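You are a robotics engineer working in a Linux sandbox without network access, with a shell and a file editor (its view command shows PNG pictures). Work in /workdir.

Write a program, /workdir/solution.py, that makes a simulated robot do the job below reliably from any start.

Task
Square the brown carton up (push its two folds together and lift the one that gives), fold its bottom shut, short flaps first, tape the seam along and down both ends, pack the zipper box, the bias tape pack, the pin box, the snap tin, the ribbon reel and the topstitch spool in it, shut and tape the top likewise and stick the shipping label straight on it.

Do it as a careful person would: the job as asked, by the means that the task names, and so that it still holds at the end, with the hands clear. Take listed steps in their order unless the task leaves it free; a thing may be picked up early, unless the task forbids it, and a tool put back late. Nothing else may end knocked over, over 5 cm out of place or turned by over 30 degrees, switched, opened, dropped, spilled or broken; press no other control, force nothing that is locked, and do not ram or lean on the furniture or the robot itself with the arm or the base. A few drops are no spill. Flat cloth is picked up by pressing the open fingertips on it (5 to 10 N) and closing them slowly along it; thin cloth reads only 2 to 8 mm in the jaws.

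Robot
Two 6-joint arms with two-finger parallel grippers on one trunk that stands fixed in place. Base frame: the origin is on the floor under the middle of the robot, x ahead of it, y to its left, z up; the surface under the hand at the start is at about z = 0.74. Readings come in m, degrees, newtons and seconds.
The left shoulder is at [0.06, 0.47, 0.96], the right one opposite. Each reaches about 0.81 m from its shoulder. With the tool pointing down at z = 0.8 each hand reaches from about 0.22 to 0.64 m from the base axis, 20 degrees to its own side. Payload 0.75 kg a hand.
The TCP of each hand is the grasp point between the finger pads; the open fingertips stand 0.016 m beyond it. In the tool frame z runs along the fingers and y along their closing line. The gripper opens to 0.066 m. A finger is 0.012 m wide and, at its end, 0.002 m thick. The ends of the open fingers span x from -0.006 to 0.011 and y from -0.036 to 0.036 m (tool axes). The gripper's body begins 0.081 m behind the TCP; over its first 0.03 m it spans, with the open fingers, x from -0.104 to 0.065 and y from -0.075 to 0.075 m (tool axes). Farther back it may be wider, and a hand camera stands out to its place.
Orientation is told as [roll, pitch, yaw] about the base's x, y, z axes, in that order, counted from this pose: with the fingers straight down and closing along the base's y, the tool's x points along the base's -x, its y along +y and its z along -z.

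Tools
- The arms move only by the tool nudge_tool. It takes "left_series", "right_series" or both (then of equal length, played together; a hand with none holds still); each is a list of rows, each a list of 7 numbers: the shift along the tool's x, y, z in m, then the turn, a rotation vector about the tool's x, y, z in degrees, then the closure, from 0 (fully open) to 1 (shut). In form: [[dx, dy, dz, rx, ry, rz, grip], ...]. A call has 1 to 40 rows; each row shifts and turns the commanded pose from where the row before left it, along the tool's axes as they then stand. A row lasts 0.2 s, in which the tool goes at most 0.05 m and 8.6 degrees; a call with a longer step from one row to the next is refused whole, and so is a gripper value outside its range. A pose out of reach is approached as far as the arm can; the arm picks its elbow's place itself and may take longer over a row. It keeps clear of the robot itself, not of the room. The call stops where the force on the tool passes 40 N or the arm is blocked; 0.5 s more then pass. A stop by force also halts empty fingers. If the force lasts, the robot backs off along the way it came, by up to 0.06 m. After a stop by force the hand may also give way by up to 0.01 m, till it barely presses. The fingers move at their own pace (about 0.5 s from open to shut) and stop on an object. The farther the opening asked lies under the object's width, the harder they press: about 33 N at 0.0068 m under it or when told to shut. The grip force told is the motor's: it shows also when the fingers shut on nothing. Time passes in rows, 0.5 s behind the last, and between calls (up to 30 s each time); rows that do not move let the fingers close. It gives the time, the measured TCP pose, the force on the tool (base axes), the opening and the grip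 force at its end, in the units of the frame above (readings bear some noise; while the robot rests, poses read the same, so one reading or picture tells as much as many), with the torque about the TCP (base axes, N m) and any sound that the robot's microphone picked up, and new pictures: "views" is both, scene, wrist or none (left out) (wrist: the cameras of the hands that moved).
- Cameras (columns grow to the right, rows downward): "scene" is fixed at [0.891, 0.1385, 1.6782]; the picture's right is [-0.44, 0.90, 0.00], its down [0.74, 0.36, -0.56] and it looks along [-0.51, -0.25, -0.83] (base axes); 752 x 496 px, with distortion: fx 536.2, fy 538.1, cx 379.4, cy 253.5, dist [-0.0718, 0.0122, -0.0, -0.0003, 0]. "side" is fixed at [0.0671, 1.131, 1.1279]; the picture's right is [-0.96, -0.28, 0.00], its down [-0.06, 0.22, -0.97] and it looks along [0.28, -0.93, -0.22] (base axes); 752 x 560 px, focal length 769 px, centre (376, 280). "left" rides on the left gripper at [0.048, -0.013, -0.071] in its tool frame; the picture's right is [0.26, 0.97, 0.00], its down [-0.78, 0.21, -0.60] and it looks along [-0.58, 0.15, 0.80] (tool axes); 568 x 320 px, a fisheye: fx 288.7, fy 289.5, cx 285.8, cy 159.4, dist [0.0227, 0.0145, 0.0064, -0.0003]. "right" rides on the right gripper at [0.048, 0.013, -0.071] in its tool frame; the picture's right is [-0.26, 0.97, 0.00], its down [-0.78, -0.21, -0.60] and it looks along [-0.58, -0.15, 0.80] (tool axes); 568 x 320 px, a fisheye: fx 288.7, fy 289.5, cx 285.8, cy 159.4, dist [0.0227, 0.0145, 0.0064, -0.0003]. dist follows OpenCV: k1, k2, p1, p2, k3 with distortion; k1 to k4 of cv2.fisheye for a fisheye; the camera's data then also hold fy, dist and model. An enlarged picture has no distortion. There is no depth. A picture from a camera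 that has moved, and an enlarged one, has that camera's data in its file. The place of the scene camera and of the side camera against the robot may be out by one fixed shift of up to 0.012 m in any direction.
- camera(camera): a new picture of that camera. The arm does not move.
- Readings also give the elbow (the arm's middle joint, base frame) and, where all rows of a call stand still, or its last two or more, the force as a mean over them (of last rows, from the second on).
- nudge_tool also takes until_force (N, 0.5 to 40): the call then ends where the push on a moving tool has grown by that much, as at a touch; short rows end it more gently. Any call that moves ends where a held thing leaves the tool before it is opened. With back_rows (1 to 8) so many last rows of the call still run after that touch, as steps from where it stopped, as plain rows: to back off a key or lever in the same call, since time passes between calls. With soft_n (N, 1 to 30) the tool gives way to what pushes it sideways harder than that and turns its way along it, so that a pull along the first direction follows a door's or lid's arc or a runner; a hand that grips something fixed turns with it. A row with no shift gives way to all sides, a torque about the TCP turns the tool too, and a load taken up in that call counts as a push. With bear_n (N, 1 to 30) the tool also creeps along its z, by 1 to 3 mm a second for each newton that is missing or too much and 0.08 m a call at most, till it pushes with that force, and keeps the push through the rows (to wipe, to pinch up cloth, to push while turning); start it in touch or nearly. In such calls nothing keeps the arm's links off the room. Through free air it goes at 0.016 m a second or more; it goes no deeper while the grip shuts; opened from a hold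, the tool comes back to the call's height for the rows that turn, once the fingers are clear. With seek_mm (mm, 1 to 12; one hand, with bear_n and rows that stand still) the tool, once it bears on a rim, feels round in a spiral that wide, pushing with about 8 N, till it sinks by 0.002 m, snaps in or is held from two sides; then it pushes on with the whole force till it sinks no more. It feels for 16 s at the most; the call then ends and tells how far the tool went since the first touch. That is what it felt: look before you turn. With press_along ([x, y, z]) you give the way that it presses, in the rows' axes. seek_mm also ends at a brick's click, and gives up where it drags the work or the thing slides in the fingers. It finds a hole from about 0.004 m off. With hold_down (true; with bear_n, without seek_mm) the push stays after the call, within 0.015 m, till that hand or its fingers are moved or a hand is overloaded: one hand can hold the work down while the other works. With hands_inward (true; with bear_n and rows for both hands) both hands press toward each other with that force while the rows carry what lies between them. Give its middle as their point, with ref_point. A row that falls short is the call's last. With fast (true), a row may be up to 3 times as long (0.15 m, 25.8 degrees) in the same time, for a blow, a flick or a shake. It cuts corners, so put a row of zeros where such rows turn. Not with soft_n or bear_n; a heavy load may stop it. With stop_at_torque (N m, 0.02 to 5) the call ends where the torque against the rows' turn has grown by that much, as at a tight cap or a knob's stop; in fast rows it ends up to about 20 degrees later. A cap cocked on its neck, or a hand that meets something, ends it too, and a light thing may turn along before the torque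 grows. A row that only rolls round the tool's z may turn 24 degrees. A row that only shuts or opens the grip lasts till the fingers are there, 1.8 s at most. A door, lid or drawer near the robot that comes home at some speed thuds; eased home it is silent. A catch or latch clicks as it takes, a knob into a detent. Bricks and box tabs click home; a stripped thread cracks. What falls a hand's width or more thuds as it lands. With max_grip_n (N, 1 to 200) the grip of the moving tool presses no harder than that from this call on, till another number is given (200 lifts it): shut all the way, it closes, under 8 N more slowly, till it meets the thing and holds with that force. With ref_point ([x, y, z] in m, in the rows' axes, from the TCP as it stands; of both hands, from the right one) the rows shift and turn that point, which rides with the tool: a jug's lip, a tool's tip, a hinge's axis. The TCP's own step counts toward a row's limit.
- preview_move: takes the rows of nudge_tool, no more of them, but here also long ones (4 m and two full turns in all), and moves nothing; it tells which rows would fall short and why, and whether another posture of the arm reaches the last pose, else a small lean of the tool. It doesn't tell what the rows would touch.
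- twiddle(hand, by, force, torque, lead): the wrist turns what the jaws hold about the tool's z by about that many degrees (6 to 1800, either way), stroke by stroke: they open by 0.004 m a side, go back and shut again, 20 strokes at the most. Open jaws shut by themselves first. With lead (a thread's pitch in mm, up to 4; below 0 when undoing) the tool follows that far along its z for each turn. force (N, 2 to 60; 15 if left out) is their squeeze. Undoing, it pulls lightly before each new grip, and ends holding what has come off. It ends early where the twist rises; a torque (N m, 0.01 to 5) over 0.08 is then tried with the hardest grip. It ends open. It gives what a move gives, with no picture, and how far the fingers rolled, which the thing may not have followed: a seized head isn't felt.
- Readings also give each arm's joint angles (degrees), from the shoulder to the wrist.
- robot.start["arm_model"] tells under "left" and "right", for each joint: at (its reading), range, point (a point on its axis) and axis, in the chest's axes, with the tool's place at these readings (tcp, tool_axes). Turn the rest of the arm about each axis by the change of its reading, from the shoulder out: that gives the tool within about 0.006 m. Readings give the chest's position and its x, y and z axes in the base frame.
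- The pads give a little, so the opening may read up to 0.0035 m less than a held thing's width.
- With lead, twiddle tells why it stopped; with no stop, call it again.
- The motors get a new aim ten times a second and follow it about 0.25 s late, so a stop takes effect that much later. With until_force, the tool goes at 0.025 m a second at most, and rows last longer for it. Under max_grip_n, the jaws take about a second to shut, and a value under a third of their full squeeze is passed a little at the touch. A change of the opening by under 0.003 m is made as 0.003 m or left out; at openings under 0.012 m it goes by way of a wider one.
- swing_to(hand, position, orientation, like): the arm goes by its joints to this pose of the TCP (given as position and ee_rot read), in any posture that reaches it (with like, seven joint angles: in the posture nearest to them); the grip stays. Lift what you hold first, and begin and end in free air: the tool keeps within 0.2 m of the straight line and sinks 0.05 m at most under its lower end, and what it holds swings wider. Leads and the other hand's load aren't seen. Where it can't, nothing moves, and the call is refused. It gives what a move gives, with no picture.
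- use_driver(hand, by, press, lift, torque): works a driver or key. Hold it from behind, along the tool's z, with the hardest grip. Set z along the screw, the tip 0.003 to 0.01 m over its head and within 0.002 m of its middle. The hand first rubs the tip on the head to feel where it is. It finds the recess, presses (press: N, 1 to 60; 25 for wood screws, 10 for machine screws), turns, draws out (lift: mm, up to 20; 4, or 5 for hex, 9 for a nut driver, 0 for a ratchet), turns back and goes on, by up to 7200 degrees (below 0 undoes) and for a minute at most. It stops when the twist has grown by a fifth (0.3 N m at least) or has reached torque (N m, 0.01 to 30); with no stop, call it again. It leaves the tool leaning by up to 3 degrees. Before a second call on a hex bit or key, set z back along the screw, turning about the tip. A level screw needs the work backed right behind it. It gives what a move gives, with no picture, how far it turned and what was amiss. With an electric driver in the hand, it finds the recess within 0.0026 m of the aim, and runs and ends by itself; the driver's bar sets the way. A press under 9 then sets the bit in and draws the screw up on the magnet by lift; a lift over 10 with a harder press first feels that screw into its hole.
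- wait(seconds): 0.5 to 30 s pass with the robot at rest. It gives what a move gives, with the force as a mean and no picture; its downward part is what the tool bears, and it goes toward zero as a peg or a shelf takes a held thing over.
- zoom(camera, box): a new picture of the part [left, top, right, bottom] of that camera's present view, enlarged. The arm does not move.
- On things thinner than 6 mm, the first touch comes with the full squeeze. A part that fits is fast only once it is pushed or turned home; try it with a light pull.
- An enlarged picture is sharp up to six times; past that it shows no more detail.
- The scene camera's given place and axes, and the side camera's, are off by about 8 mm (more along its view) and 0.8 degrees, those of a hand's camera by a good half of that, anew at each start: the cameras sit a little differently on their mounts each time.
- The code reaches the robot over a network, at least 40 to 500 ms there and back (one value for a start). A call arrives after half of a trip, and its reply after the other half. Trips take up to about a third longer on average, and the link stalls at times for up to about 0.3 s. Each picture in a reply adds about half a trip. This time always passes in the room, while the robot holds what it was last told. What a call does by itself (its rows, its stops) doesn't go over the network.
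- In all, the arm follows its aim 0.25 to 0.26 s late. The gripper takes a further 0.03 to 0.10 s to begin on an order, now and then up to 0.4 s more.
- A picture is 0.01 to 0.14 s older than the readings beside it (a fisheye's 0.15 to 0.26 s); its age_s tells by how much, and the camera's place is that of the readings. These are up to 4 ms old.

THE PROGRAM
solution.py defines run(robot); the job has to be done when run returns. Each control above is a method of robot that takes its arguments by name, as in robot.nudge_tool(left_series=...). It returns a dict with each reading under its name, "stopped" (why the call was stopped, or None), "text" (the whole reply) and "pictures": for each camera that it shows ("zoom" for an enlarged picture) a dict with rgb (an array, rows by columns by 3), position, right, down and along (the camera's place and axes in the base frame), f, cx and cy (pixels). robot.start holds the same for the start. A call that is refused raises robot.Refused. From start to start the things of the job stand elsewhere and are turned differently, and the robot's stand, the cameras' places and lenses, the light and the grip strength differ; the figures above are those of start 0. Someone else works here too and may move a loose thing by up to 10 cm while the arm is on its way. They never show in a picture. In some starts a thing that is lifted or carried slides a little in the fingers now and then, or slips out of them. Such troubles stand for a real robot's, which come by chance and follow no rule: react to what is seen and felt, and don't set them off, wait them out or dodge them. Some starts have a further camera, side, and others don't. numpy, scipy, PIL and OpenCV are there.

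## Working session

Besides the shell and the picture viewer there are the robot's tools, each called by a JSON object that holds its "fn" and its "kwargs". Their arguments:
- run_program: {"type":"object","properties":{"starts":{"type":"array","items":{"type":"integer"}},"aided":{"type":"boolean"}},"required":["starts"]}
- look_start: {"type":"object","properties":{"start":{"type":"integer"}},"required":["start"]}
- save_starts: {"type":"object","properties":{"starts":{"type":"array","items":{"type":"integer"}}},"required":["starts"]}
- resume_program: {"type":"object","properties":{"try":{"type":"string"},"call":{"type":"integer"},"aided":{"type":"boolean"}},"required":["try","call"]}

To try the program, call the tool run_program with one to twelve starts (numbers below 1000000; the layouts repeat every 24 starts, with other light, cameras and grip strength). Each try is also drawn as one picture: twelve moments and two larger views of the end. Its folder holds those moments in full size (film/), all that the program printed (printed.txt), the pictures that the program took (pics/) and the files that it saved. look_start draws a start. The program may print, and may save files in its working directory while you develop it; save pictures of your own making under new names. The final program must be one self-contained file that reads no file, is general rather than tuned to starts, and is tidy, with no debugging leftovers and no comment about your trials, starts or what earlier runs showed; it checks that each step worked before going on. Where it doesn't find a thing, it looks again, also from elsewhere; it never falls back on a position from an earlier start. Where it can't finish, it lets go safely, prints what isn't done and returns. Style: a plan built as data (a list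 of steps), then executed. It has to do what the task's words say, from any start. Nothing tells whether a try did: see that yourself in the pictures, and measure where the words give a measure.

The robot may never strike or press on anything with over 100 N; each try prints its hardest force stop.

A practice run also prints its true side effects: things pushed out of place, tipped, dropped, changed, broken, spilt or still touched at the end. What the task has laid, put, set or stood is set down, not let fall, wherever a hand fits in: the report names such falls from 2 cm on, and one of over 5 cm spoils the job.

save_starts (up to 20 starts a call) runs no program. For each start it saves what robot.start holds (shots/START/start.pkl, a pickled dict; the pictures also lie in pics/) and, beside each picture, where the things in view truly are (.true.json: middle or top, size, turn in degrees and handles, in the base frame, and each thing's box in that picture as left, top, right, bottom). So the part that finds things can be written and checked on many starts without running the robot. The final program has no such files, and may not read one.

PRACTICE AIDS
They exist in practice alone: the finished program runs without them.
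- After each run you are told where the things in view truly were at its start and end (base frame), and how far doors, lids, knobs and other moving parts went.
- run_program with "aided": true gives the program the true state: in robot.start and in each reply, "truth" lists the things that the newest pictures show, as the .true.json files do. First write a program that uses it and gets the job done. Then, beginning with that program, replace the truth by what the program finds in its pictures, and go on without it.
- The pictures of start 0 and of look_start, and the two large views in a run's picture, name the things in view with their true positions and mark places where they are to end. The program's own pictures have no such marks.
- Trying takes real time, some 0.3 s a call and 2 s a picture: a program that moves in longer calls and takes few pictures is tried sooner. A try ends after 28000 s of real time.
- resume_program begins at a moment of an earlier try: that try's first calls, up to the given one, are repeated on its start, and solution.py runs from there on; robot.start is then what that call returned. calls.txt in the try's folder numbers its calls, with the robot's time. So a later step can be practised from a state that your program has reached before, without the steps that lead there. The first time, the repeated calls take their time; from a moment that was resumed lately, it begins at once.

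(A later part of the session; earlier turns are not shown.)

```bash
cd /workdir; sed -n 1,400p dev/job.py
```

```text
from core import *

# ---------------------------------------------------------------- the things of the job

TABLE = 0.74
TIP = vec(0, 0, 0.016)
HALF_LENGTH, HALF_WIDTH, FLAP = 0.122, 0.087, 0.083
FLAT_EDGE, LEFT_FOLD, RIGHT_FOLD = 0.1355, -0.12, 0.29
BOTTOM_UP, UPRIGHT = 0.185, 0.101

SIZES = {'zipper box': (0.095, 0.044, 0.028), 'bias tape pack': (0.08, 0.05, 0.022),
         'pin box': (0.072, 0.046, 0.024), 'snap tin': (0.054, 0.054, 0.03),
         'ribbon reel': (0.052, 0.052, 0.028), 'topstitch spool': (0.039, 0.039, 0.056)}
ITEM_GRIP, FULL_GRIP = 12, 200

# Where each item stands in the carton, the hand's lean there and how far off its middle it is held.
SLOTS = {'ribbon reel': (vec(0, 0.049, 0.004), 22, 0), 'bias tape pack': (vec(-0.03, -0.026, 0.008), 5, 0.02),
         'pin box': (vec(0.03, -0.026, 0.008), 5, 0.02), 'zipper box': (vec(0, -0.031, 0.031), 6, 0.018),
         'topstitch spool': (vec(0, 0.052, 0.032), 18, 0), 'snap tin': (vec(0, -0.022, 0.059), 6, 0)}

GUN_GRIP, GUN_ROLLER, GUN_NOSE = vec(-0.05, -0.017, -0.005), vec(0.141, -0.05, 0), vec(0.153, -0.05, -0.029)
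GUN_PARTS = [((0.0365, 0.0095, -0.029), (0.106, 0.106, 0.058)), ((-0.085, -0.017, -0.029), (0.14, 0.024, 0.047))]
GUN_TO_TOOL = np.diag([1.0, -1.0, -1.0])
GUN_UPRIGHT = rot(Z * -90) @ rot(Y * 90)
GUN_BEARING, GUN_REACH = -8.0, 0.47

FEEDER_MIDDLE, FEEDER_SIZE = vec(0.014, 0, -0.075), (0.144, 0.12, 0.076)


def at(place, R, point, grip=None):
    """The waypoint that brings a point of the tool to a place."""
    return place - R @ point, R, grip


def closure(width):
    return float(np.clip(1 - width / OPENING, 0, 1))


def together(poses):
    return {side: [pose[side] for pose in poses] for side in poses[0]}


def hand_points(opening):
    """Points of the fingers and the gripper's body that come nearest to things beside the work."""
    fingers = [(x, side * (opening / 2 + 0.003 + min(0.035, 0.47 * back)), 0.016 - back)
               for back in (0, 0.015, 0.03, 0.05, 0.075) for side in (1, -1)
               for x in (max(-0.03, -0.006 - 0.4 * back), min(0.03, 0.011 + 0.4 * back))]
    cube = [(0.066, y, z) for y in (-0.026, 0, 0.026) for z in (-0.062, -0.09)]
    rail = [(x, y, -0.081) for x in (-0.03, 0.03) for y in (-0.075, -0.04, 0, 0.04, 0.075)]
    return np.array(fingers + cube + rail + [(-0.11, y, -0.098) for y in (-0.024, 0.024)])


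class Frame:
    """A place and a turn about the vertical."""

    def __init__(self, origin, yaw):
        self.origin, self.yaw, self.R = np.array(origin, float), yaw, rot(Z * yaw)

    def __call__(self, x, y, z):
        return self.origin + self.R @ vec(x, y, z)

    def local(self, points):
        return (points - self.origin) @ self.R

    def toward(self, other, share):
        return Frame(self.origin + (other.origin - self.origin) * share, self.yaw + (other.yaw - self.yaw) * share)

    def gap(self, other):
        return np.linalg.norm((other.origin - self.origin)[:2])

    def clearance(self, size, points):
        """The least distance of points from a box, or a cylinder, that stands here."""
        q = self.local(points) - Z * size[2] / 2
        if size[0] == size[1]:
            out = np.c_[np.hypot(q[:, 0], q[:, 1]) - size[0] / 2, np.abs(q[:, 2]) - size[2] / 2]
        else:
            out = np.abs(q) - np.array(size) / 2
        return (np.linalg.norm(np.maximum(out, 0), axis=1) + np.minimum(out.max(axis=1), 0)).min()


BENCH = Frame((0.435, -0.15, TABLE), -47.0)
HAND_OVER = Frame((0.335, 0.069, TABLE), 43.0)
LEFT_ASIDE, RIGHT_ASIDE = (vec(0.34, 0.28, 0.98), attitude(-30, 0)), (vec(0.33, -0.33, 1.02), attitude(25, 10))
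OVERLOOKS = (((0.4, 0.15), (0.42, -0.2)), ((0.57, 0.17), (0.57, -0.15)), ((0.42, 0.5), (0.47, -0.55)))


class Job:
    def __init__(self, rig, eyes):
        self.rig, self.eyes = rig, eyes
        self.left, self.right = rig.left, rig.right
        self.items, self.spare_spots = {}, []
        self.flat, self.shear = None, 2.0
        self.label = self.gun = None
        self.carton, self.rim = BENCH, None
        self.roller = None

    def flap_point(self, across, side, angle, radius, along=0.0, off=0.0):
        """A point on a flap that is folded inward by an angle, `off` beyond its middle plane."""
        half, rim = (HALF_WIDTH, self.rim) if across else (HALF_LENGTH, self.rim - 0.004)
        out = side * (half - radius * sind(angle) - off * cosd(angle))
        height = rim + 0.002 + radius * cosd(angle) - off * sind(angle)
        return self.carton(along, out, height) if across else self.carton(out, along, height)

    def feeder_clearance(self, points):
        return Frame(self.label(*FEEDER_MIDDLE), self.label.yaw).clearance(FEEDER_SIZE, points)

    # ------------------------------------------------------------ looking

    def view(self, **views):
        """Points the hands' cameras, each given as (target, heading, elevation, distance), past the open fingers."""
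        poses = {}
        for side, (target, heading, elevation, distance) in views.items():
            for step in range(8):
                down = elevation - 3 * step
                ray = rot(Z * heading) @ vec(cosd(down), 0, -sind(down))
                poses[side] = at(target - ray * (distance + 0.015 * step), attitude(heading, 68 - down),
                                 vec(0.048, 0, -0.071), 0)
                if self.rig.arms[side].reaches(*poses[side][:2]):
                    break
        self.rig.swing(**poses)

    def overlook(self, left, right):
        self.view(left=(vec(*left, TABLE), -10, 66, 0.42), right=(vec(*right, TABLE), 10, 66, 0.42))

    def survey(self):
        for targets in OVERLOOKS:
            self.overlook(*targets)
            self.eyes.gather()
        self.items, self.flat, self.label, self.gun, self.spare_spots = self.eyes.layout()

    def find(self, name):
        """Looks over both tables for an item that is not where it was."""
        self.rise()
        for targets in OVERLOOKS:
            self.overlook(*targets)
            found = self.eyes.spot(name)
            if found is not None:
                self.items[name] = found
                return
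        raise Setback(f'the {name} is nowhere to be seen')

    def rise(self):
        """Lifts hands that are low straight up, as far as they reach."""
        for side, arm in self.rig.arms.items():
            heights = [z for z in np.arange(1.0, arm.p[2], -0.02) if arm.reaches(vec(*arm.p[:2], z), arm.R)]
            if heights:
                self.rig.move(**{side: (vec(*arm.p[:2], heights[0]),)}, speed=0.15)

    def look_at_flat(self):
        middle = self.flat(0.085, 0, 0.02)
        self.view(left=(self.flat(0, 0, 0.02), -50, 48, 0.4), right=(middle, 25, 62, 0.4))
        self.flat, self.shear = self.eyes.flat(self.flat, self.shear)

    def look_at_carton(self, state):
        middle = self.carton(0, 0, self.rim / 2 + 0.03)
        self.view(left=(middle, -62, 42, 0.41), right=(middle, 45, 50, 0.39))
        self.carton = self.eyes.carton(self.carton, self.rim, state)

    # ------------------------------------------------------------ items

    @staticmethod
    def grasp_height(name):
        height = SIZES[name][2]
        return min(height + 0.002, 0.85 * height + 0.006)

    def best_grasp(self, side, name):
        """The heading, lean, sideways lean and opening that reach an item with the most room; None if none does."""
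        arm, item, (length, width, _) = self.rig.arms[side], self.items[name], SIZES[name]
        place = item(0, 0, self.grasp_height(name))
        bearing = np.degrees(np.arctan2(*(place - arm.shoulder)[1::-1]))
        turns = range(-80, 81, 10) if length == width else [wrap(item.yaw - bearing, 180)]
        options = sorted((0.15 * lean + 0.4 * abs(roll) + 0.02 * abs(turn) + 300 * (0.022 - spare), turn, lean, roll, spare)
                         for turn in turns for lean in range(0, 46, 5) for roll in (0, 5, -5, 10, -10)
                         for spare in (0.022, 0.013))
        best, best_score = None, -np.inf
        for cost, turn, lean, roll, spare in options:
            if 12 - cost < best_score:
                break
            R = attitude(bearing + turn, lean) @ rot(X * roll)
            if arm.slack(place, R) < 0.004 or arm.slack(place + Z * 0.12 - R[:, 2] * 0.02, R) < 0:
                continue
            hand = place + hand_points(min(OPENING, width + spare)) @ R.T
            points = np.vstack([hand, hand + Z * 0.035 - R[:, 2] * 0.01])
            room = min([0.012, self.feeder_clearance(points)] +
                       [other.clearance(SIZES[key], points) for key, other in self.items.items() if key != name])
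            score = 1000 * (room + 2 * min(room, 0)) - cost
            if score > best_score:
                best, best_score = (bearing + turn, lean, roll, width + spare), score
        return best

    def holds(self, side, width):
        return -0.008 < self.rig.arms[side].width - width < 0.006

    def try_pick(self, side, name, lean, offset):
        """Looks at an item from close by and grips it. Returns the tool's axes against the item's, or None."""
        arm, item, (length, width, _) = self.rig.arms[side], self.items[name], SIZES[name]
        if lean is None:
            grasp = self.best_grasp(side, name)
        else:
            grasp = (HAND_OVER.yaw + (length != width) * wrap(item.yaw - HAND_OVER.yaw, 180), lean, 0, OPENING)
        if grasp is None or lean is not None and (item.gap(HAND_OVER) > 0.025 or abs(grasp[0] - HAND_OVER.yaw) > 20):
            raise Setback(f'the {name} is out of reach')
        held = attitude(0, grasp[1]) @ rot(X * grasp[2])
        R = rot(Z * grasp[0]) @ held
        look = Frame(item.origin, grasp[0])(offset, 0, self.grasp_height(name) + 0.03) + R @ vec(0.03 + offset, 0, -0.055)
        if np.linalg.norm((arm.p - look)[:2]) > 0.04:
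            self.rig.swing(**{side: (vec(look[0], look[1], 0.9), R, 0)})
        self.rig.move(**{side: (look, R, 0)})
        seen = self.eyes.item(name, item, side)
        if seen is None:
            self.find(name)
            return None
        self.items[name] = seen
        turn = (length != width) * wrap(seen.yaw - grasp[0], 180)
        if item.gap(seen) > 0.015 or abs(turn) > 8:
            return None
        R = rot(Z * (grasp[0] + turn)) @ held
        place = Frame(seen.origin, grasp[0] + turn)(offset, 0, self.grasp_height(name))
        above = (place + Z * 0.035 - R[:, 2] * 0.01, R)
        self.rig.move(**{side: [(*above, closure(grasp[3])), (place, R)]}, speed=0.1)
        self.rig.move(**{side: (None, None, 1)}, rest=4, free=(), max_grip_n=ITEM_GRIP)
        self.eyes.note(f'shut {arm.width:.4f}')
        if self.holds(side, width):
            self.rig.move(**{side: above}, speed=0.08, free=())
        if self.holds(side, width):
            self.rig.move(**{side: (place + Z * 0.1 - R[:, 2] * 0.02, R)}, free=())
        if self.holds(side, width):
            return held
        self.eyes.note(f'missed {arm.width:.4f}')
        self.rig.move(**{side: (None, None, closure(grasp[3]))}, rest=2, free=())
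        self.rig.move(**{side: (place + Z * 0.1 - R[:, 2] * 0.02, R)})
        return None

    def pick(self, side, name, lean=None, offset=0.0):
        """Takes an item from the table; with a lean given, from the hand-over spot."""
        for _ in range(6):
            held = self.try_pick(side, name, lean, offset)
            if held is not None:
                return held
        raise Setback(f'the {name} could not be picked up')

    def put(self, side, name, place, R, above):
        arm = self.rig.arms[side]
        over = vec(place[0], place[1], above)
        self.rig.move(**{side: [(over, R), (place + Z * 0.02, R)]}, speed=0.15)
        if not self.holds(side, SIZES[name][1]):
            self.rig.move(**{side: (over, R, 0)})
            self.find(name)
            raise Setback(f'the {name} slipped from the fingers')
        self.rig.move(**{side: (place - Z * 0.002, R)}, speed=0.06, free=())
        self.rig.move(**{side: (None, None, closure(arm.width + 0.012))}, rest=2, free=())
        self.rig.move(**{side: (over, R)}, speed=0.15)

    def shift(self, side, name, spot):
        """Moves an item to another spot of the table."""
        held, arm = self.pick(side, name), self.rig.arms[side]
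        length, width, _ = SIZES[name]
        place = spot(0, 0, self.grasp_height(name))
        bearing = np.degrees(np.arctan2(*(place - arm.shoulder)[1::-1]))
        heading = bearing if length == width and held[0, 2] > sind(18) else spot.yaw
        self.rig.swing(**{side: (vec(place[0], place[1], 0.88), rot(Z * heading) @ held)})
        self.put(side, name, place, rot(Z * heading) @ held, 0.88)
        self.items[name] = Frame(spot.origin, heading)

    def in_the_way(self, name):
        item, (length, width, _) = self.items[name], SIZES[name]
        extent = (length * abs(sind(item.yaw)) + width * abs(cosd(item.yaw)) if length != width else width) / 2
        return item.origin[1] - extent < (0.18 if item.origin[0] < 0.4 else 0.14)

    def bring(self, name, spot):
        """The left hand takes an item to a spot; the right one passes on what the left cannot reach."""
        if self.best_grasp('left', name) is None:
            self.rig.move(left=LEFT_ASIDE)
            self.shift('right', name, HAND_OVER)
        self.rig.move(right=RIGHT_ASIDE)
        self.shift('left', name, spot)

    def clear_table(self):
        """Sets aside the items that lie where the carton is worked on."""
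        while names := list(filter(self.in_the_way, self.items)):
            self.bring(min(names, key=lambda key: (self.best_grasp('left', key) is None, HAND_OVER.gap(self.items[key]))),
                       self.spare_spots[0])
            self.spare_spots.pop(0)

    def pack(self, name):
        slot, lean, offset = SLOTS[name]
        self.bring(name, HAND_OVER)
        self.rig.move(left=LEFT_ASIDE)
        height = self.grasp_height(name)
        over = (HAND_OVER.origin + vec(-0.015, -0.03, 0.225 + height), attitude(HAND_OVER.yaw, max(lean, 20)))
        self.rig.move(right=over)
        self.pick('right', name, max(lean, 13), offset)
        self.rig.move(right=over, free=())
        self.put('right', name, self.carton(*(slot + vec(0, offset, height))), attitude(self.carton.yaw + 90, lean),
                 over[0][2])
        del self.items[name]
        self.view(right=(self.carton(0, 0, 0.04), HAND_OVER.yaw, 68, 0.3))
        self.carton = self.eyes.carton(self.carton, self.rim, 'packing')

    # ------------------------------------------------------------ the flat carton

    @staticmethod
    def on_ledge(flat, y, z):
        return at(flat(-0.01, y - FLAT_EDGE, z), flat.R @ attitude(np.interp(flat.origin[1], (-0.19, -0.11), (68, 80)), 45, 90), vec(0, -0.002, 0.016), 1)

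    @staticmethod
    def scooping(flat, angle, radius, z):
        place = flat(0.12 + radius * cosd(angle), -0.03, z + radius * sind(angle))
        return at(place, flat.R @ attitude(180, 45, 90), vec(0, -0.0355, 0.016), 0)

    def room_at(self, flat):
        """The least room that the hands and the opening carton have with the carton lying there."""
        reach = min(self.left.slack(*self.on_ledge(flat, 0.019, -0.006)[:2]),
                    self.right.slack(*self.scooping(flat, 145, 0.157, 0)[:2]))
        outline = flat.local(np.array([self.label(x, y, 0) for x in np.linspace(-0.058, 0.086, 13) for y in (-0.06, 0.06)]))
        wall = (LEFT_FOLD - outline[:, 0]) * sind(42) - outline[:, 2] * cosd(42)
        feeder = np.maximum(wall, outline[:, 1] - FLAT_EDGE).min()
        place, R, _ = self.scooping(flat, 0, 0.185, 0)
        hand = place + hand_points(OPENING) @ R.T
        gun = min(Frame(self.gun(*middle), self.gun.yaw).clearance(size, hand) for middle, size in GUN_PARTS)
        far = max(flat(x, FLAT_EDGE, 0)[0] for x in (LEFT_FOLD, RIGHT_FOLD))
        return min(reach + 0.004, feeder, gun, flat(0, -FLAT_EDGE, 0)[0] - 0.33, 0.67 - far,
                   -0.04 - flat.origin[1], (flat.yaw + 118) / 400, (-80 - flat.yaw) / 400)

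    def drag(self, x, end, grip):
        """Carries a point of the flat carton's middle line, under the right fingertips, to where it is on `end`."""
        def pressing(share, lift=0.0):
            place = self.flat.toward(end, share)(x, 0, 0.011 if grip == 0 else 0.008)
            out = (place - self.right.shoulder)[:2]
            reach = np.linalg.norm(out)
            R = attitude(np.degrees(np.arctan2(out[1], out[0])), np.interp(reach, (0.45, 0.72), (10, 35)))
            return at(place + Z * (lift or -np.interp(reach, (0.35, 0.6), (0.004, 0.012))), R, TIP, grip)

        self.rig.move(right=[pressing(0, 0.08), pressing(0, 0.02)])
        self.rig.move(right=[pressing(share) for share in np.linspace(0, 1, 5)], speed=0.05, rest=1, free=())
        self.rig.move(right=pressing(1, 0.06), speed=0.08)

    def line_up(self):
        """Slides the flat carton to where both hands can work on it: turned by an end, shifted by its middle."""
        places = [Frame((x, y, TABLE), yaw) for x in (0.46, 0.475, 0.49, 0.505) for y in np.arange(-0.23, -0.04, 0.01)
                  for yaw in (-90, -97, -104, -111)]
        goal = max(places, key=lambda place: min(self.room_at(place), 0.025) - 0.02 * place.gap(self.flat)
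                   - 0.00003 * abs(place.yaw - self.flat.yaw))
        for _ in range(9):
            self.look_at_flat()
            flat = self.flat
            if self.room_at(flat) > min(self.room_at(goal) - 0.008, 0.012) or self.shear > 8:
                return
            yaw = flat.yaw + np.clip(goal.yaw - flat.yaw, -20, 20)
            if abs(yaw - flat.yaw) < 3:
                self.drag(0.085, Frame(goal.origin, flat.yaw), 0)
            else:
                ends = {x: Frame(flat(pivot, 0, 0) - rot(Z * yaw) @ X * pivot, yaw) for x, pivot in ((-0.095, 0.2), (0.22, 0))}
                x = min(ends, key=lambda key: goal.gap(ends[key]))
                self.drag(x, ends[x], 1)

    def touch_table(self, side, pose, point, firmness):
        """Lowers a fingertip step by step until the table holds it back. Returns the height at which it reads there."""
        arm = self.rig.arms[side]
        self.rig.move(**{side: pose(0.025)})
        for z in np.arange(0.005, -0.02, -0.003):
            self.rig.move(**{side: pose(z)}, speed=0.03, free=())
            height = (arm.p + arm.R @ point)[2] - TABLE
            if height - z > firmness:
                break
        return height

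    def push_folds(self):
        def pushing(gap, z):
            return {'left': at(self.flat(LEFT_FOLD - gap, -0.035, z), attitude(-75, 38), TIP, 1),
                    'right': at(self.flat(RIGHT_FOLD + gap, -0.035, z + 0.005), self.flat.R @ attitude(180, 5, 90), TIP, 1)}

        self.rig.swing(**pushing(0.02, 0.12))
        self.rig.move(**pushing(0.02, 0.02))
        self.rig.move(**together([pushing(0.02, 0), pushing(-0.008, 0), pushing(0.02, 0.003), pushing(0.02, 0.1)]),
                      speed=0.05)

    def lift_fold(self, height):
        """Lifts the right fold and swings it far over, so that the tube springs back to nearly square.

        The left fingertips keep the lower side down by the ledge of its long flap, which they meet at this height."""
        rig, flat, tip = self.rig, self.flat, vec(0, -0.002, 0.016)
        under = max(0, self.shear - 10)
        pushed = flat if under else Frame(flat(0.007, 0.014, 0), flat.yaw - 3)
        rig.swing(left=self.on_ledge(flat, -0.017, 0.1), right=self.scooping(pushed, under, 0.192, 0.12))
        floor = self.touch_table('left', lambda z: self.on_ledge(flat, -0.017, z), tip, 0.007)
        before = self.on_ledge(flat, -0.017, floor + height)
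        rig.move(left=before, speed=0.04)
        rig.settle(left=before[:2], within=0.0012)
        rig.move(left=[self.on_ledge(flat, y, floor + z) for y, z in ((0.005, height), (0.012, 0.002), (0.015, -0.008),
                                                                     (0.015, -0.018))], speed=0.03, free=())
        landed = self.left.p[2]
        self.eyes.peek(f'floor {floor:.4f} height {height} landed {(self.left.p + self.left.R @ tip)[2] - TABLE - floor:.4f}')
        if (self.left.p + self.left.R @ tip)[2] - TABLE - floor > 0.0065:
            rig.move(left=[self.on_ledge(flat, 0.012, floor + 0.02), self.on_ledge(flat, -0.04, 0.16)], speed=0.1)
            return
        level = 0 if under else self.touch_table('right', lambda z: self.scooping(pushed, 0, 0.192, z),
                                                 vec(0, -0.0355, 0.016), 0.003)

        def arc(*angles):
```

```bash
cd /workdir; sed -n 400,760p dev/job.py
```

```text
        def arc(*angles):
            return [self.scooping(pushed, angle, np.interp(angle, (0, 40), (0.156, 0.15)), level) for angle in angles]

        rig.move(right=[self.scooping(pushed, under, 0.192, level)] + arc(under, under + 7, under + 14), speed=0.05, free=())
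        self.eyes.peek('lifted')
        if self.left.p[2] - landed < 0.006:
            rig.move(right=arc(*np.linspace(under + 24, 142, 12)), speed=0.12, free=())
            self.eyes.peek('far', 'left')
            rig.move(right=arc(*range(135, 30, -13)), speed=0.15)
            under, height = 35, 0.016
        else:
            rig.move(right=arc(under + 2), speed=0.06, free=())
        rig.move(right=[self.scooping(pushed, under + 2, 0.2, 0.005), self.scooping(pushed, 35, 0.21, 0.14)], speed=0.15)
        rig.move(left=[self.on_ledge(flat, 0.012, floor + height), self.on_ledge(flat, -0.02, floor + 0.02)], speed=0.05)
        rig.move(left=self.on_ledge(flat, -0.04, 0.16))

    def square_up(self):
        self.push_folds()
        self.line_up()
        for height in (0.007, 0.005, 0.009, 0.007, 0.004, 0.01):
            self.lift_fold(height)
            self.line_up()
            if self.shear > 66:
                return
        raise Setback('the carton is not squared up')

    def stand_up(self):
        """Pinches both short bottom flaps of the lying tube and stands it on the bench, bottom up.

        One flap is bent in between the long ones before letting go, to keep the tube square."""
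        def holding(place, tilt, grip, radius=0.055, lift=0.0, steeper=0, fold=5):
            middle = place(0, 0, lift + FLAT_EDGE * sind(tilt) + 0.089 * cosd(tilt))
            B, share, poses = place.R @ rot(X * -tilt), tilt / 90, {}
            for side, end, bend, spin in (('left', -1, 20 * share, 0), ('right', 1, -fold * share, min(0, 24 * share - 8))):
                F = rot(Z * end * bend)
                poses[side] = (middle + B @ (vec(end * HALF_LENGTH, -0.05, 0.01) - F @ Y * radius),
                               B @ F @ attitude(90, 77 + 6 * share - steeper, spin), grip)
            return poses

        rig = self.rig
        start = Frame(self.flat(0.099 * cosd(self.shear) / sind(self.shear), 0, 0), self.flat.yaw)
        rig.swing(**holding(start, 25, 0, 0.14, 0.03))
        rig.move(**holding(start, 0, 0, 0.112, 0.01, steeper=7))
        self.eyes.peek('flaps', *SIDES)
        rig.move(**holding(start, 0, 0), speed=0.08)
        rig.move(**holding(start, 0, 1), rest=4, free=(), max_grip_n=FULL_GRIP)
        self.eyes.peek('pinched')
        path = [holding(Frame(start.toward(BENCH, share).origin, start.toward(BENCH, share ** 2).yaw), 90 * share, 1,
                        lift=0.015) for share in np.linspace(0, 1, 12)]
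        rig.move(**together(path), speed=0.1, spin=25, free=())
        rig.move(**holding(BENCH, 90, 1, lift=-0.003), speed=0.04, rest=2, free=())
        rig.move(right=[holding(BENCH, 90, 1, fold=fold)['right'] for fold in (15, 30, 45, 45, 30, 20)], speed=0.1, spin=25,
                 free=())
        rig.move(**holding(BENCH, 90, 0.4, fold=20), rest=3)
        rig.move(**holding(BENCH, 90, 0.4, 0.115, steeper=-8, fold=20), speed=0.1)
        self.carton, self.rim = BENCH, BOTTOM_UP

    # ------------------------------------------------------------ flaps

    def fold_short_flaps(self):
        def poses(angle, lift=0.0):
            lean = np.interp(angle, (0, 90, 120), (38, 28, 18))
            aside = np.interp(angle, (0, 70), (20, 3))
            R = {'left': self.carton.R @ attitude(0, lean, -90),
                 'right': self.carton.R @ rot(Y * (lean - 12)) @ attitude(90, aside)}
            return {side: at(self.flap_point(False, end, angle, 0.055) + Z * lift, R[side], TIP, 1)
                    for side, end in (('left', -1), ('right', 1))}

        self.look_at_carton('open')
        self.rig.swing(**poses(-40, 0.08))
        self.rig.move(**poses(-40))
        self.rig.move(**together([poses(angle) for angle in (-10, 20, 45, 70, 90, 115)]), speed=0.1, free=())
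        self.rig.move(**together([poses(angle) for angle in (90, 65, 40)] + [poses(20, 0.06)]), speed=0.12)

    def crease_short_flaps(self):
        """Squeezes each short flap toward the inside of its wall, so that it stays down."""
        self.look_at_carton('short folded')
        self.rig.move(left=(vec(0.3, 0.24, 1.05), attitude(-50, 25)))
        for end in (1, -1):
            def jaws(inside, height, width):
                place = self.carton(end * (0.12 - inside + width / 2), 0.012, self.rim + height)
                return at(place, self.carton.R @ attitude(90, 12), TIP, closure(width))

            self.rig.move(right=[jaws(0.045, 0.11, OPENING), jaws(0.045, 0.06, OPENING)])
            self.rig.move(right=jaws(0.045, -0.035, OPENING), speed=0.08, free=())
            closing = [jaws(width / 2 + 0.001, -0.035, width) for width in (0.05, 0.04, 0.03, 0.022)]
            for first in range(4):
                if not self.rig.move(right=closing[first:], speed=0.02, rest=3, free=(), max_grip_n=FULL_GRIP):
                    break
            self.eyes.peek('shut')
            self.rig.move(right=jaws(0.04, -0.035, OPENING), rest=2, free=())
            self.rig.move(right=jaws(0.04, 0.11, OPENING), speed=0.12)

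    def fold_long_flaps(self, spread):
        """The right hand holds the near flap while the left folds the far one; the left then holds both down."""
        def far(angle, lead=0.004, lift=0.0):
            R = self.carton.R @ rot(X * np.interp(angle, (-40, 20), (-25, 0))) @ attitude(-13, 40)
            return at(self.flap_point(True, 1, angle, 0.065, -0.03, lead) + Z * lift, R, TIP, 1)

        def near(angle, lead=0.004, lift=0.0):
            R = self.carton.R @ attitude(105, np.interp(angle, (-30, 90), (32, 45)), 90)
            return at(self.flap_point(True, -1, angle, 0.062, 0.035, lead) + Z * lift, R, TIP, 1)

        def hold(y, height, grip):
            return self.astride(self.carton, y, height, grip)

        def outside(angle, gap, lift=0.0):
            edge = self.flap_point(True, 1, angle, FLAP, -0.03)
            return at(edge + self.carton.R @ vec(0, gap - 0.002, lift - 0.022), far(angle)[1], TIP, 1)

        rig = self.rig
        self.look_at_carton('creased')
        reach = HALF_WIDTH + FLAP * sind(spread)
        depth = FLAP * cosd(spread) - 0.008
        rig.swing(left=outside(-spread, 0.025, 0.07), right=hold(0.012 - reach, 0.125, 0))
        rig.move(left=outside(-spread, 0.025), right=hold(0.012 - reach, depth, 0), speed=0.1)
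        if spread:
            rig.move(left=[outside(-spread * share, -0.008 * (share < 1)) for share in (1, 0.6, 0.3, 0)],
                     right=[hold(0.033 - HALF_WIDTH - FLAP * sind(spread * share) + 0.008 * (share < 1),
                                 depth + (0.062 - depth) * (1 - share), 0) for share in (1, 0.6, 0.3, 0)],
                     speed=0.06, free=())
        rig.move(right=[hold(0.02 * bool(spread) - HALF_WIDTH, 0.06, 0.5), hold(-HALF_WIDTH, 0.058, 1)],
                 speed=0.04, rest=3, free=())
        start, path = self.carton, []
        for share in (0.25, 0.5, 0.75, 1):
            self.carton = start.toward(BENCH, share)
            path.append({'left': outside(0, 0.012), 'right': hold(-HALF_WIDTH, 0.058, 1)})
        rig.move(**together(path), speed=0.06, spin=20, free=())
        self.eyes.peek('pinched', 'left')
        rig.move(left=[far(angle) for angle in (0, 20, 40, 60, 75, 90)] + [far(90, 0.024)], speed=0.1, free=())
        rig.move(right=hold(-HALF_WIDTH, 0.058, 0.3), rest=2, free=())
        rig.move(right=hold(-HALF_WIDTH - 0.01, 0.125, 0.3))
        rig.swing(right=near(-50, -0.03, 0.085))
        rig.move(right=near(-50, -0.03, 0.02))
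        rig.move(right=[near(angle) for angle in (-30, 0, 20, 40, 60, 75, 90)] + [near(90, 0.016)], speed=0.1, free=())
        self.carton = self.eyes.carton(self.carton, self.rim, 'both held')
        R = far(90)[1]
        rig.move(left=[far(90, -0.004), at(self.carton(-0.04, 0, self.rim + 0.009), R, TIP, 0)],
                 speed=0.05, rest=2, free=())
        rig.move(left=at(self.carton(-0.04, 0, self.rim - 0.02), R, TIP, 0), speed=0.05, free=())
        rig.move(right=[near(angle, -0.004) for angle in (70, 40, 0)])
        self.view(right=(self.carton(0, 0, self.rim / 2 + 0.03), 55, 45, 0.36))
        self.carton = self.eyes.carton(self.carton, self.rim, 'held')

    def turn_over(self):
        """The left hand rolls the carton by a long top flap: on its side, then with a new grip on its bottom."""
        def holding(place, roll, point, R, grip, lift=0.0):
            B = place.R @ rot(X * roll)
            middle = place(0, 0, lift + 0.0945 * abs(cosd(roll)) + 0.089 * abs(sind(roll)))
            return middle + B @ point, B @ R, grip

        def by_side(place, roll, x, grip, lift=0.0):
            return holding(place, roll, vec(x, 0.09, -0.0495), attitude(0, 60), grip, lift)

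        def by_edge(place, roll, back, grip, lift=0.0):
            return holding(place, roll, vec(-0.07 - back, HALF_WIDTH, -0.075 - back), rot(X * 180) @ attitude(0, 45),
                           grip, lift)

        def backing(gap, lift=0.0):
            return at(self.carton(HALF_LENGTH + 0.004 + gap, 0.06, 0.088 + lift), self.carton.R @ attitude(152, 45, 90), TIP, 1)

        rig = self.rig
        self.look_at_carton('taped')
        start = self.carton
        rig.swing(['left'], left=by_side(start, 0, -0.2, 0.25, 0.15), right=backing(0.04, 0.15))
        rig.move(left=by_side(start, 0, -0.17, 0.25, 0.02), right=backing(0.03))
        rig.move(left=by_side(start, 0, -0.15, 0.25), right=backing(-0.004), speed=0.06, free=('left',))
        self.eyes.peek('before', 'left')
        rig.move(left=by_side(start, 0, -0.098, 0.25), right=backing(-0.012), speed=0.04, free=())
        self.eyes.peek('in', 'left')
        rig.move(left=(None, None, 1), rest=3, free=(), max_grip_n=FULL_GRIP)
        self.eyes.peek('pinch')
        rig.move(right=[backing(0.04), backing(0.06, 0.15), (vec(0.45, -0.42, 1.02), attitude(40, 30))])
        rig.move(left=[by_side(start.toward(BENCH, share), 90 * share, -0.11, 1, 0.004 * min(1, 8 * share, 8 - 8 * share))
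                       for share in np.linspace(0, 1, 13)[1:]], speed=0.1, spin=25, rest=2, free=())
        rig.move(left=(None, None, 0.6), rest=2, free=())
        rig.move(left=by_side(BENCH, 90, -0.17, 0.6), speed=0.08)
        rig.move(left=(self.left.p + vec(-0.04, 0.1, 0.06),))
        self.carton = BENCH
        self.look_at_carton('lying')
        start = self.carton
        rig.swing(left=by_edge(start, 90, 0.09, 0.4, 0.04))
        rig.move(left=by_edge(start, 90, 0.04, 0.4))
        rig.move(left=by_edge(start, 90, 0, 0.4), speed=0.08)
        rig.move(left=(None, None, 1), rest=3, free=())
        self.eyes.peek('pinch')
        rig.move(left=[by_edge(start.toward(BENCH, min(1, 3 * share)), 90 + 90 * share ** 1.5, 0, 1, 0.004 * (share < 1))
                       for share in np.linspace(0, 1, 12)[1:]], speed=0.1, spin=25, rest=2, free=())
        self.eyes.peek('down')
        rig.move(left=(None, None, 0.6), rest=2, free=())
        rig.move(left=by_edge(BENCH, 180, 0.06, 0.6), speed=0.08)
        self.carton, self.rim = BENCH, UPRIGHT

    def astride(self, place, y, height, grip):
        """The right hand from above, its jaws across the near long flap."""
        return place(0.02, y, self.rim + height), place.R @ attitude(90, 0, 90), grip

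    def centre_carton(self):
        """Slides the open carton back to its place by the near long flap."""
        for _ in range(3):
            self.look_at_carton('open')
            start = self.carton
            if start.gap(BENCH) < 0.012 and abs(start.yaw - BENCH.yaw) < 3:
                return
            self.rig.swing(right=self.astride(start, -HALF_WIDTH, 0.125, 0.2))
            self.rig.move(right=self.astride(start, -HALF_WIDTH, 0.058, 0.2), speed=0.1)
            self.rig.move(right=(None, None, 1), rest=3, free=(), max_grip_n=FULL_GRIP)
            self.rig.move(right=[self.astride(start.toward(BENCH, share), -HALF_WIDTH, 0.058, 1) for share in (0.5, 1)],
                          speed=0.06, spin=20, rest=1, free=())
            self.rig.move(right=(None, None, 0.4), rest=2, free=())
            self.rig.move(right=self.astride(BENCH, -HALF_WIDTH, 0.125, 0.4))
            self.carton = BENCH

    def spread_long_flaps(self):
        """Bends both long flaps outward, so that the hand fits into the carton."""
        def hooks(angle, off, lift=0.0):
            R = {'left': self.carton.R @ attitude(-5, 41), 'right': self.carton.R @ attitude(90, 10, 90)}
            return {side: at(self.flap_point(True, wall, angle, 0.06, -0.01 * wall, off) + Z * lift, R[side], TIP, 1)
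                    for side, wall in (('left', 1), ('right', -1))}

        self.centre_carton()
        self.rig.swing(**hooks(0, 0.018, 0.06))
        self.rig.move(**hooks(0, 0.018), speed=0.08)
        self.rig.move(**together([hooks(angle, -0.004) for angle in (0, -20, -40, -60, -80, -90)]), speed=0.08, free=())
        self.rig.move(**together([hooks(angle, 0.01) for angle in (-70, -50, -30)] + [hooks(-20, 0.01, 0.07)]), speed=0.1)
        self.look_at_carton('spread')
        self.rig.move(left=LEFT_ASIDE)

    # ------------------------------------------------------------ tape

    def gun_path(self):
        """From lying in its place to standing on its nose: turned toward the arm, then rolled up."""
        def nose_down(place, G):
            return vec(place[0], place[1], TABLE + (G @ (GUN_GRIP - GUN_NOSE))[2]), G @ GUN_TO_TOOL

        start, end = self.gun(*GUN_GRIP), self.right.shoulder + rot(Z * GUN_BEARING) @ X * GUN_REACH
        turn = 180 + GUN_BEARING - self.gun.yaw
        turning = [nose_down(start + (end - start) * share - Y * 0.05 * np.sin(np.pi * share),
                             rot(Z * (self.gun.yaw + share * turn)) @ rot(Y * min(3, 12 * share)))
                   for share in np.linspace(0, 1, 13)]
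        rolling = [nose_down(end, rot(Z * (180 + GUN_BEARING)) @ rot(Y * pitch)) for pitch in np.linspace(3, 90, 12)]
        return turning, rolling

    def take_gun(self):
        rig = self.rig
        self.view(right=(self.gun.origin, self.gun.yaw, 68, 0.3))
        self.gun = self.eyes.gun(self.gun)
        place, R = self.gun(*GUN_GRIP), self.gun.R @ GUN_TO_TOOL
        rig.swing(right=(place + Z * 0.12, R, 0))
        rig.move(right=(place + Z * 0.06, R))
        self.eyes.peek('over gun', 'right')
        rig.move(right=(place, R), speed=0.08)
        rig.settle(right=(place, R))
        rig.move(right=(None, None, 1), rest=4, free=(), max_grip_n=FULL_GRIP)
        turning, rolling = self.gun_path()
        rig.move(right=turning[1:], speed=0.15, free=())
        self.right.weight, self.right.weight_at = 0.6, vec(0.07, -0.02, 0)
        self.roller = GUN_TO_TOOL.T @ (GUN_ROLLER - GUN_GRIP)
        rig.move(right=rolling[1:], speed=0.15, spin=35, free=())
        rig.move(right=(rolling[-1][0] + Z * (self.rim - 0.08),), speed=0.15, free=())

    def return_gun(self):
        turning, rolling = self.gun_path()
        place, R = rolling[-1]
        self.rig.move(right=[(vec(0.43, -0.25, TABLE + self.rim + 0.26),), (place + Z * (self.rim - 0.03), R),
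                             (place + Z * 0.02, R)], speed=0.15, free=())
        self.rig.move(right=[(p + Z * 0.002, R) for p, R in rolling[::-1]], speed=0.15, spin=35, free=())
        self.right.weight = 0.0
        self.rig.move(right=turning[-2::-1], speed=0.15, free=())
        self.rig.move(right=(None, None, 0), rest=3, free=())
        self.rig.move(right=(self.right.goal[0] + Z * 0.12,))
        self.view(right=(self.gun.origin, self.gun.yaw, 68, 0.3))
        self.eyes.gun(self.gun)

    def roll(self, x, z, pitch, y=0.0):
        """The roller's middle at a place by the carton's top face, the gun pitched forward by an angle."""
        G = self.carton.R @ rot(Y * pitch) @ GUN_UPRIGHT
        return at(self.carton(x, y, self.rim + 0.004 + z), G @ GUN_TO_TOOL, self.roller)

    def dab_wall(self, end, x, heights, pitch, y):
        """Presses the tape on an end wall at each height; the gun twists in the jaws, so the hand rises as it pushes."""
        deeper = 0.0
        for z in heights:
            self.rig.move(right=self.roll(x + end * 0.03, z - 0.018, pitch, y), speed=0.06, free=())
            self.rig.move(right=self.roll(x + end * 0.008, z, pitch, y), speed=0.05, free=())
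            for _ in range(2):
                self.rig.move(right=self.roll(x - end * deeper, z, pitch, y), speed=0.05, rest=1, free=())
                lag = end * (self.carton.local(self.right.p + self.right.R @ self.roller)[0] - x) + deeper
                self.eyes.peek(f'dab {deeper:.3f} {z:.3f} lag {lag:.3f}')
                deeper = np.clip(deeper + 0.013 - lag, -0.008, 0.012)
                if lag > 0.011:
                    break
            self.rig.move(right=self.roll(x + end * 0.03, z - 0.01, pitch, y), speed=0.06, free=())

    def tape_seam(self):
        rig = self.rig
        rig.move(right=[self.roll(0.2, 0.03, 0, -0.08), self.roll(0.13, 0.035, 20), self.roll(0.11, 0.035, 40)],
                 speed=0.12, free=())
        self.eyes.peek('hover', 'left')
        rig.move(right=[self.roll(0.155, 0.03, 40), self.roll(0.16, -0.022, 45)], speed=0.12, free=())
        self.roller = self.eyes.roller(self.roller)
        self.dab_wall(1, 0.11, (-0.022, -0.007, 0.008, 0.02), 45, -0.001)
        rig.move(right=[self.roll(0.112, 0.036, 42, -0.004), self.roll(0.111, 0, 36, -0.007),
                        self.roll(0.1, -0.006, 24, -0.007), self.roll(0.08, -0.008, 8, -0.007),
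                        self.roll(0.02, -0.01, -18, -0.007)], speed=0.04, free=())
        self.eyes.peek('half', 'left', 'right')
        R = self.carton.R @ attitude(-47, 50)
        rig.move(left=[at(self.carton(-0.05, 0, self.rim + 0.045), self.left.goal[1], TIP, 0),
                       at(self.carton(-0.04, 0.06, self.rim + 0.045), R, TIP, 1)], speed=0.08)
        rig.move(left=at(self.carton(-0.028, 0.062, self.rim - 0.036), R, TIP, 1), speed=0.05, free=())
        rig.move(right=[self.roll(-0.05, -0.016, -26, -0.008), self.roll(-0.11, -0.018, -30, -0.009),
                        self.roll(-0.135, -0.016, -34, -0.007), self.roll(-0.122, 0.004, -56, -0.003)],
                 speed=0.04, free=())
        self.eyes.peek('end')
        self.dab_wall(-1, -0.094, (0.024, 0.012, 0, -0.016, -0.032), -60, -0.001)
        rig.move(right=[self.roll(-0.155, -0.04, -35), self.roll(-0.17, 0.1, -10)], speed=0.08, free=())
        rig.move(left=[at(self.carton(-0.04, 0.08, self.rim + 0.05), R, TIP, 1), (vec(0.42, 0.25, 1.05), R)], speed=0.15)

    # ------------------------------------------------------------ label

    def stick_label(self):
        rig = self.rig
        self.look_at_carton('taped')
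        self.view(left=(self.label.origin, self.label.yaw - 10, 55, 0.24))
        label = self.label = self.eyes.label(self.label)
        R = attitude(label.yaw, 72, -90)
        rig.swing(left=(label(-0.057, 0, 0.05) - R[:, 2] * 0.06, R, 0.55))
        rig.move(left=(label(-0.085, 0, 0.008), R))
        self.eyes.peek('label', 'left')
        rig.move(left=(label(-0.055, 0, 0.003), R), speed=0.06)
        rig.move(left=(None, None, 1), rest=4, free=(), max_grip_n=FULL_GRIP)
        rig.move(left=[(label(-0.055, 0, 0.03), R), (label(-0.045, 0, 0.07), R), (label(-0.045, 0, 0.14), R)],
                 speed=0.06, free=())
        top = Frame(self.carton(0, 0.036, self.rim + 0.004), self.carton.yaw)
        R = top.R @ attitude(0, 72, -90)
        press = top.R @ attitude(90, 35)
        rig.move(left=(top(-0.042, 0, 0.1), R), speed=0.12)
        self.eyes.peek('over', *SIDES)
        rig.swing(right=at(top(0.04, -0.05, 0.09), press, TIP, 0))
        rig.move(left=(top(-0.042, 0, 0.07), R), speed=0.06)
        rig.move(left=[(top(-0.042, 0, 0.056), R), (top(-0.05, 0, 0.035), R), (top(-0.054, 0, 0.02), R)], speed=0.03)
        rig.move(right=[at(top(0.035, 0, 0.05), press, TIP, 1), at(top(0.035, 0, -0.012), press, TIP, 1)],
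                 speed=0.06, free=())
        rig.move(left=(None, None, 0.75), rest=2)
        rig.move(left=[(top(-0.09, 0, 0.025), R), (top(-0.14, 0.02, 0.08), R)], speed=0.05)
        rig.move(right=at(top(0.035, 0, 0.02), press, TIP, 1), speed=0.06)
        for x in (0.015, -0.005, -0.025, -0.045):
            rig.move(right=[at(top(x, 0, z), press, TIP, 1) for z in (0.02, -0.012, -0.012, 0.02)], speed=0.06)
        rig.move(right=at(top(0, -0.03, 0.1), press, TIP, 1))
        self.look_at_carton('labelled')


PLAN = [('survey',), ('clear_table',), ('line_up',), ('square_up',), ('stand_up',),
        ('fold_short_flaps',), ('crease_short_flaps',), ('fold_long_flaps', 0),
        ('take_gun',), ('tape_seam',), ('return_gun',), ('turn_over',), ('spread_long_flaps',),
        *[('pack', name) for name in SLOTS],
        ('fold_short_flaps',), ('crease_short_flaps',), ('fold_long_flaps', 49),
        ('take_gun',), ('tape_seam',), ('return_gun',), ('stick_label',)]
```

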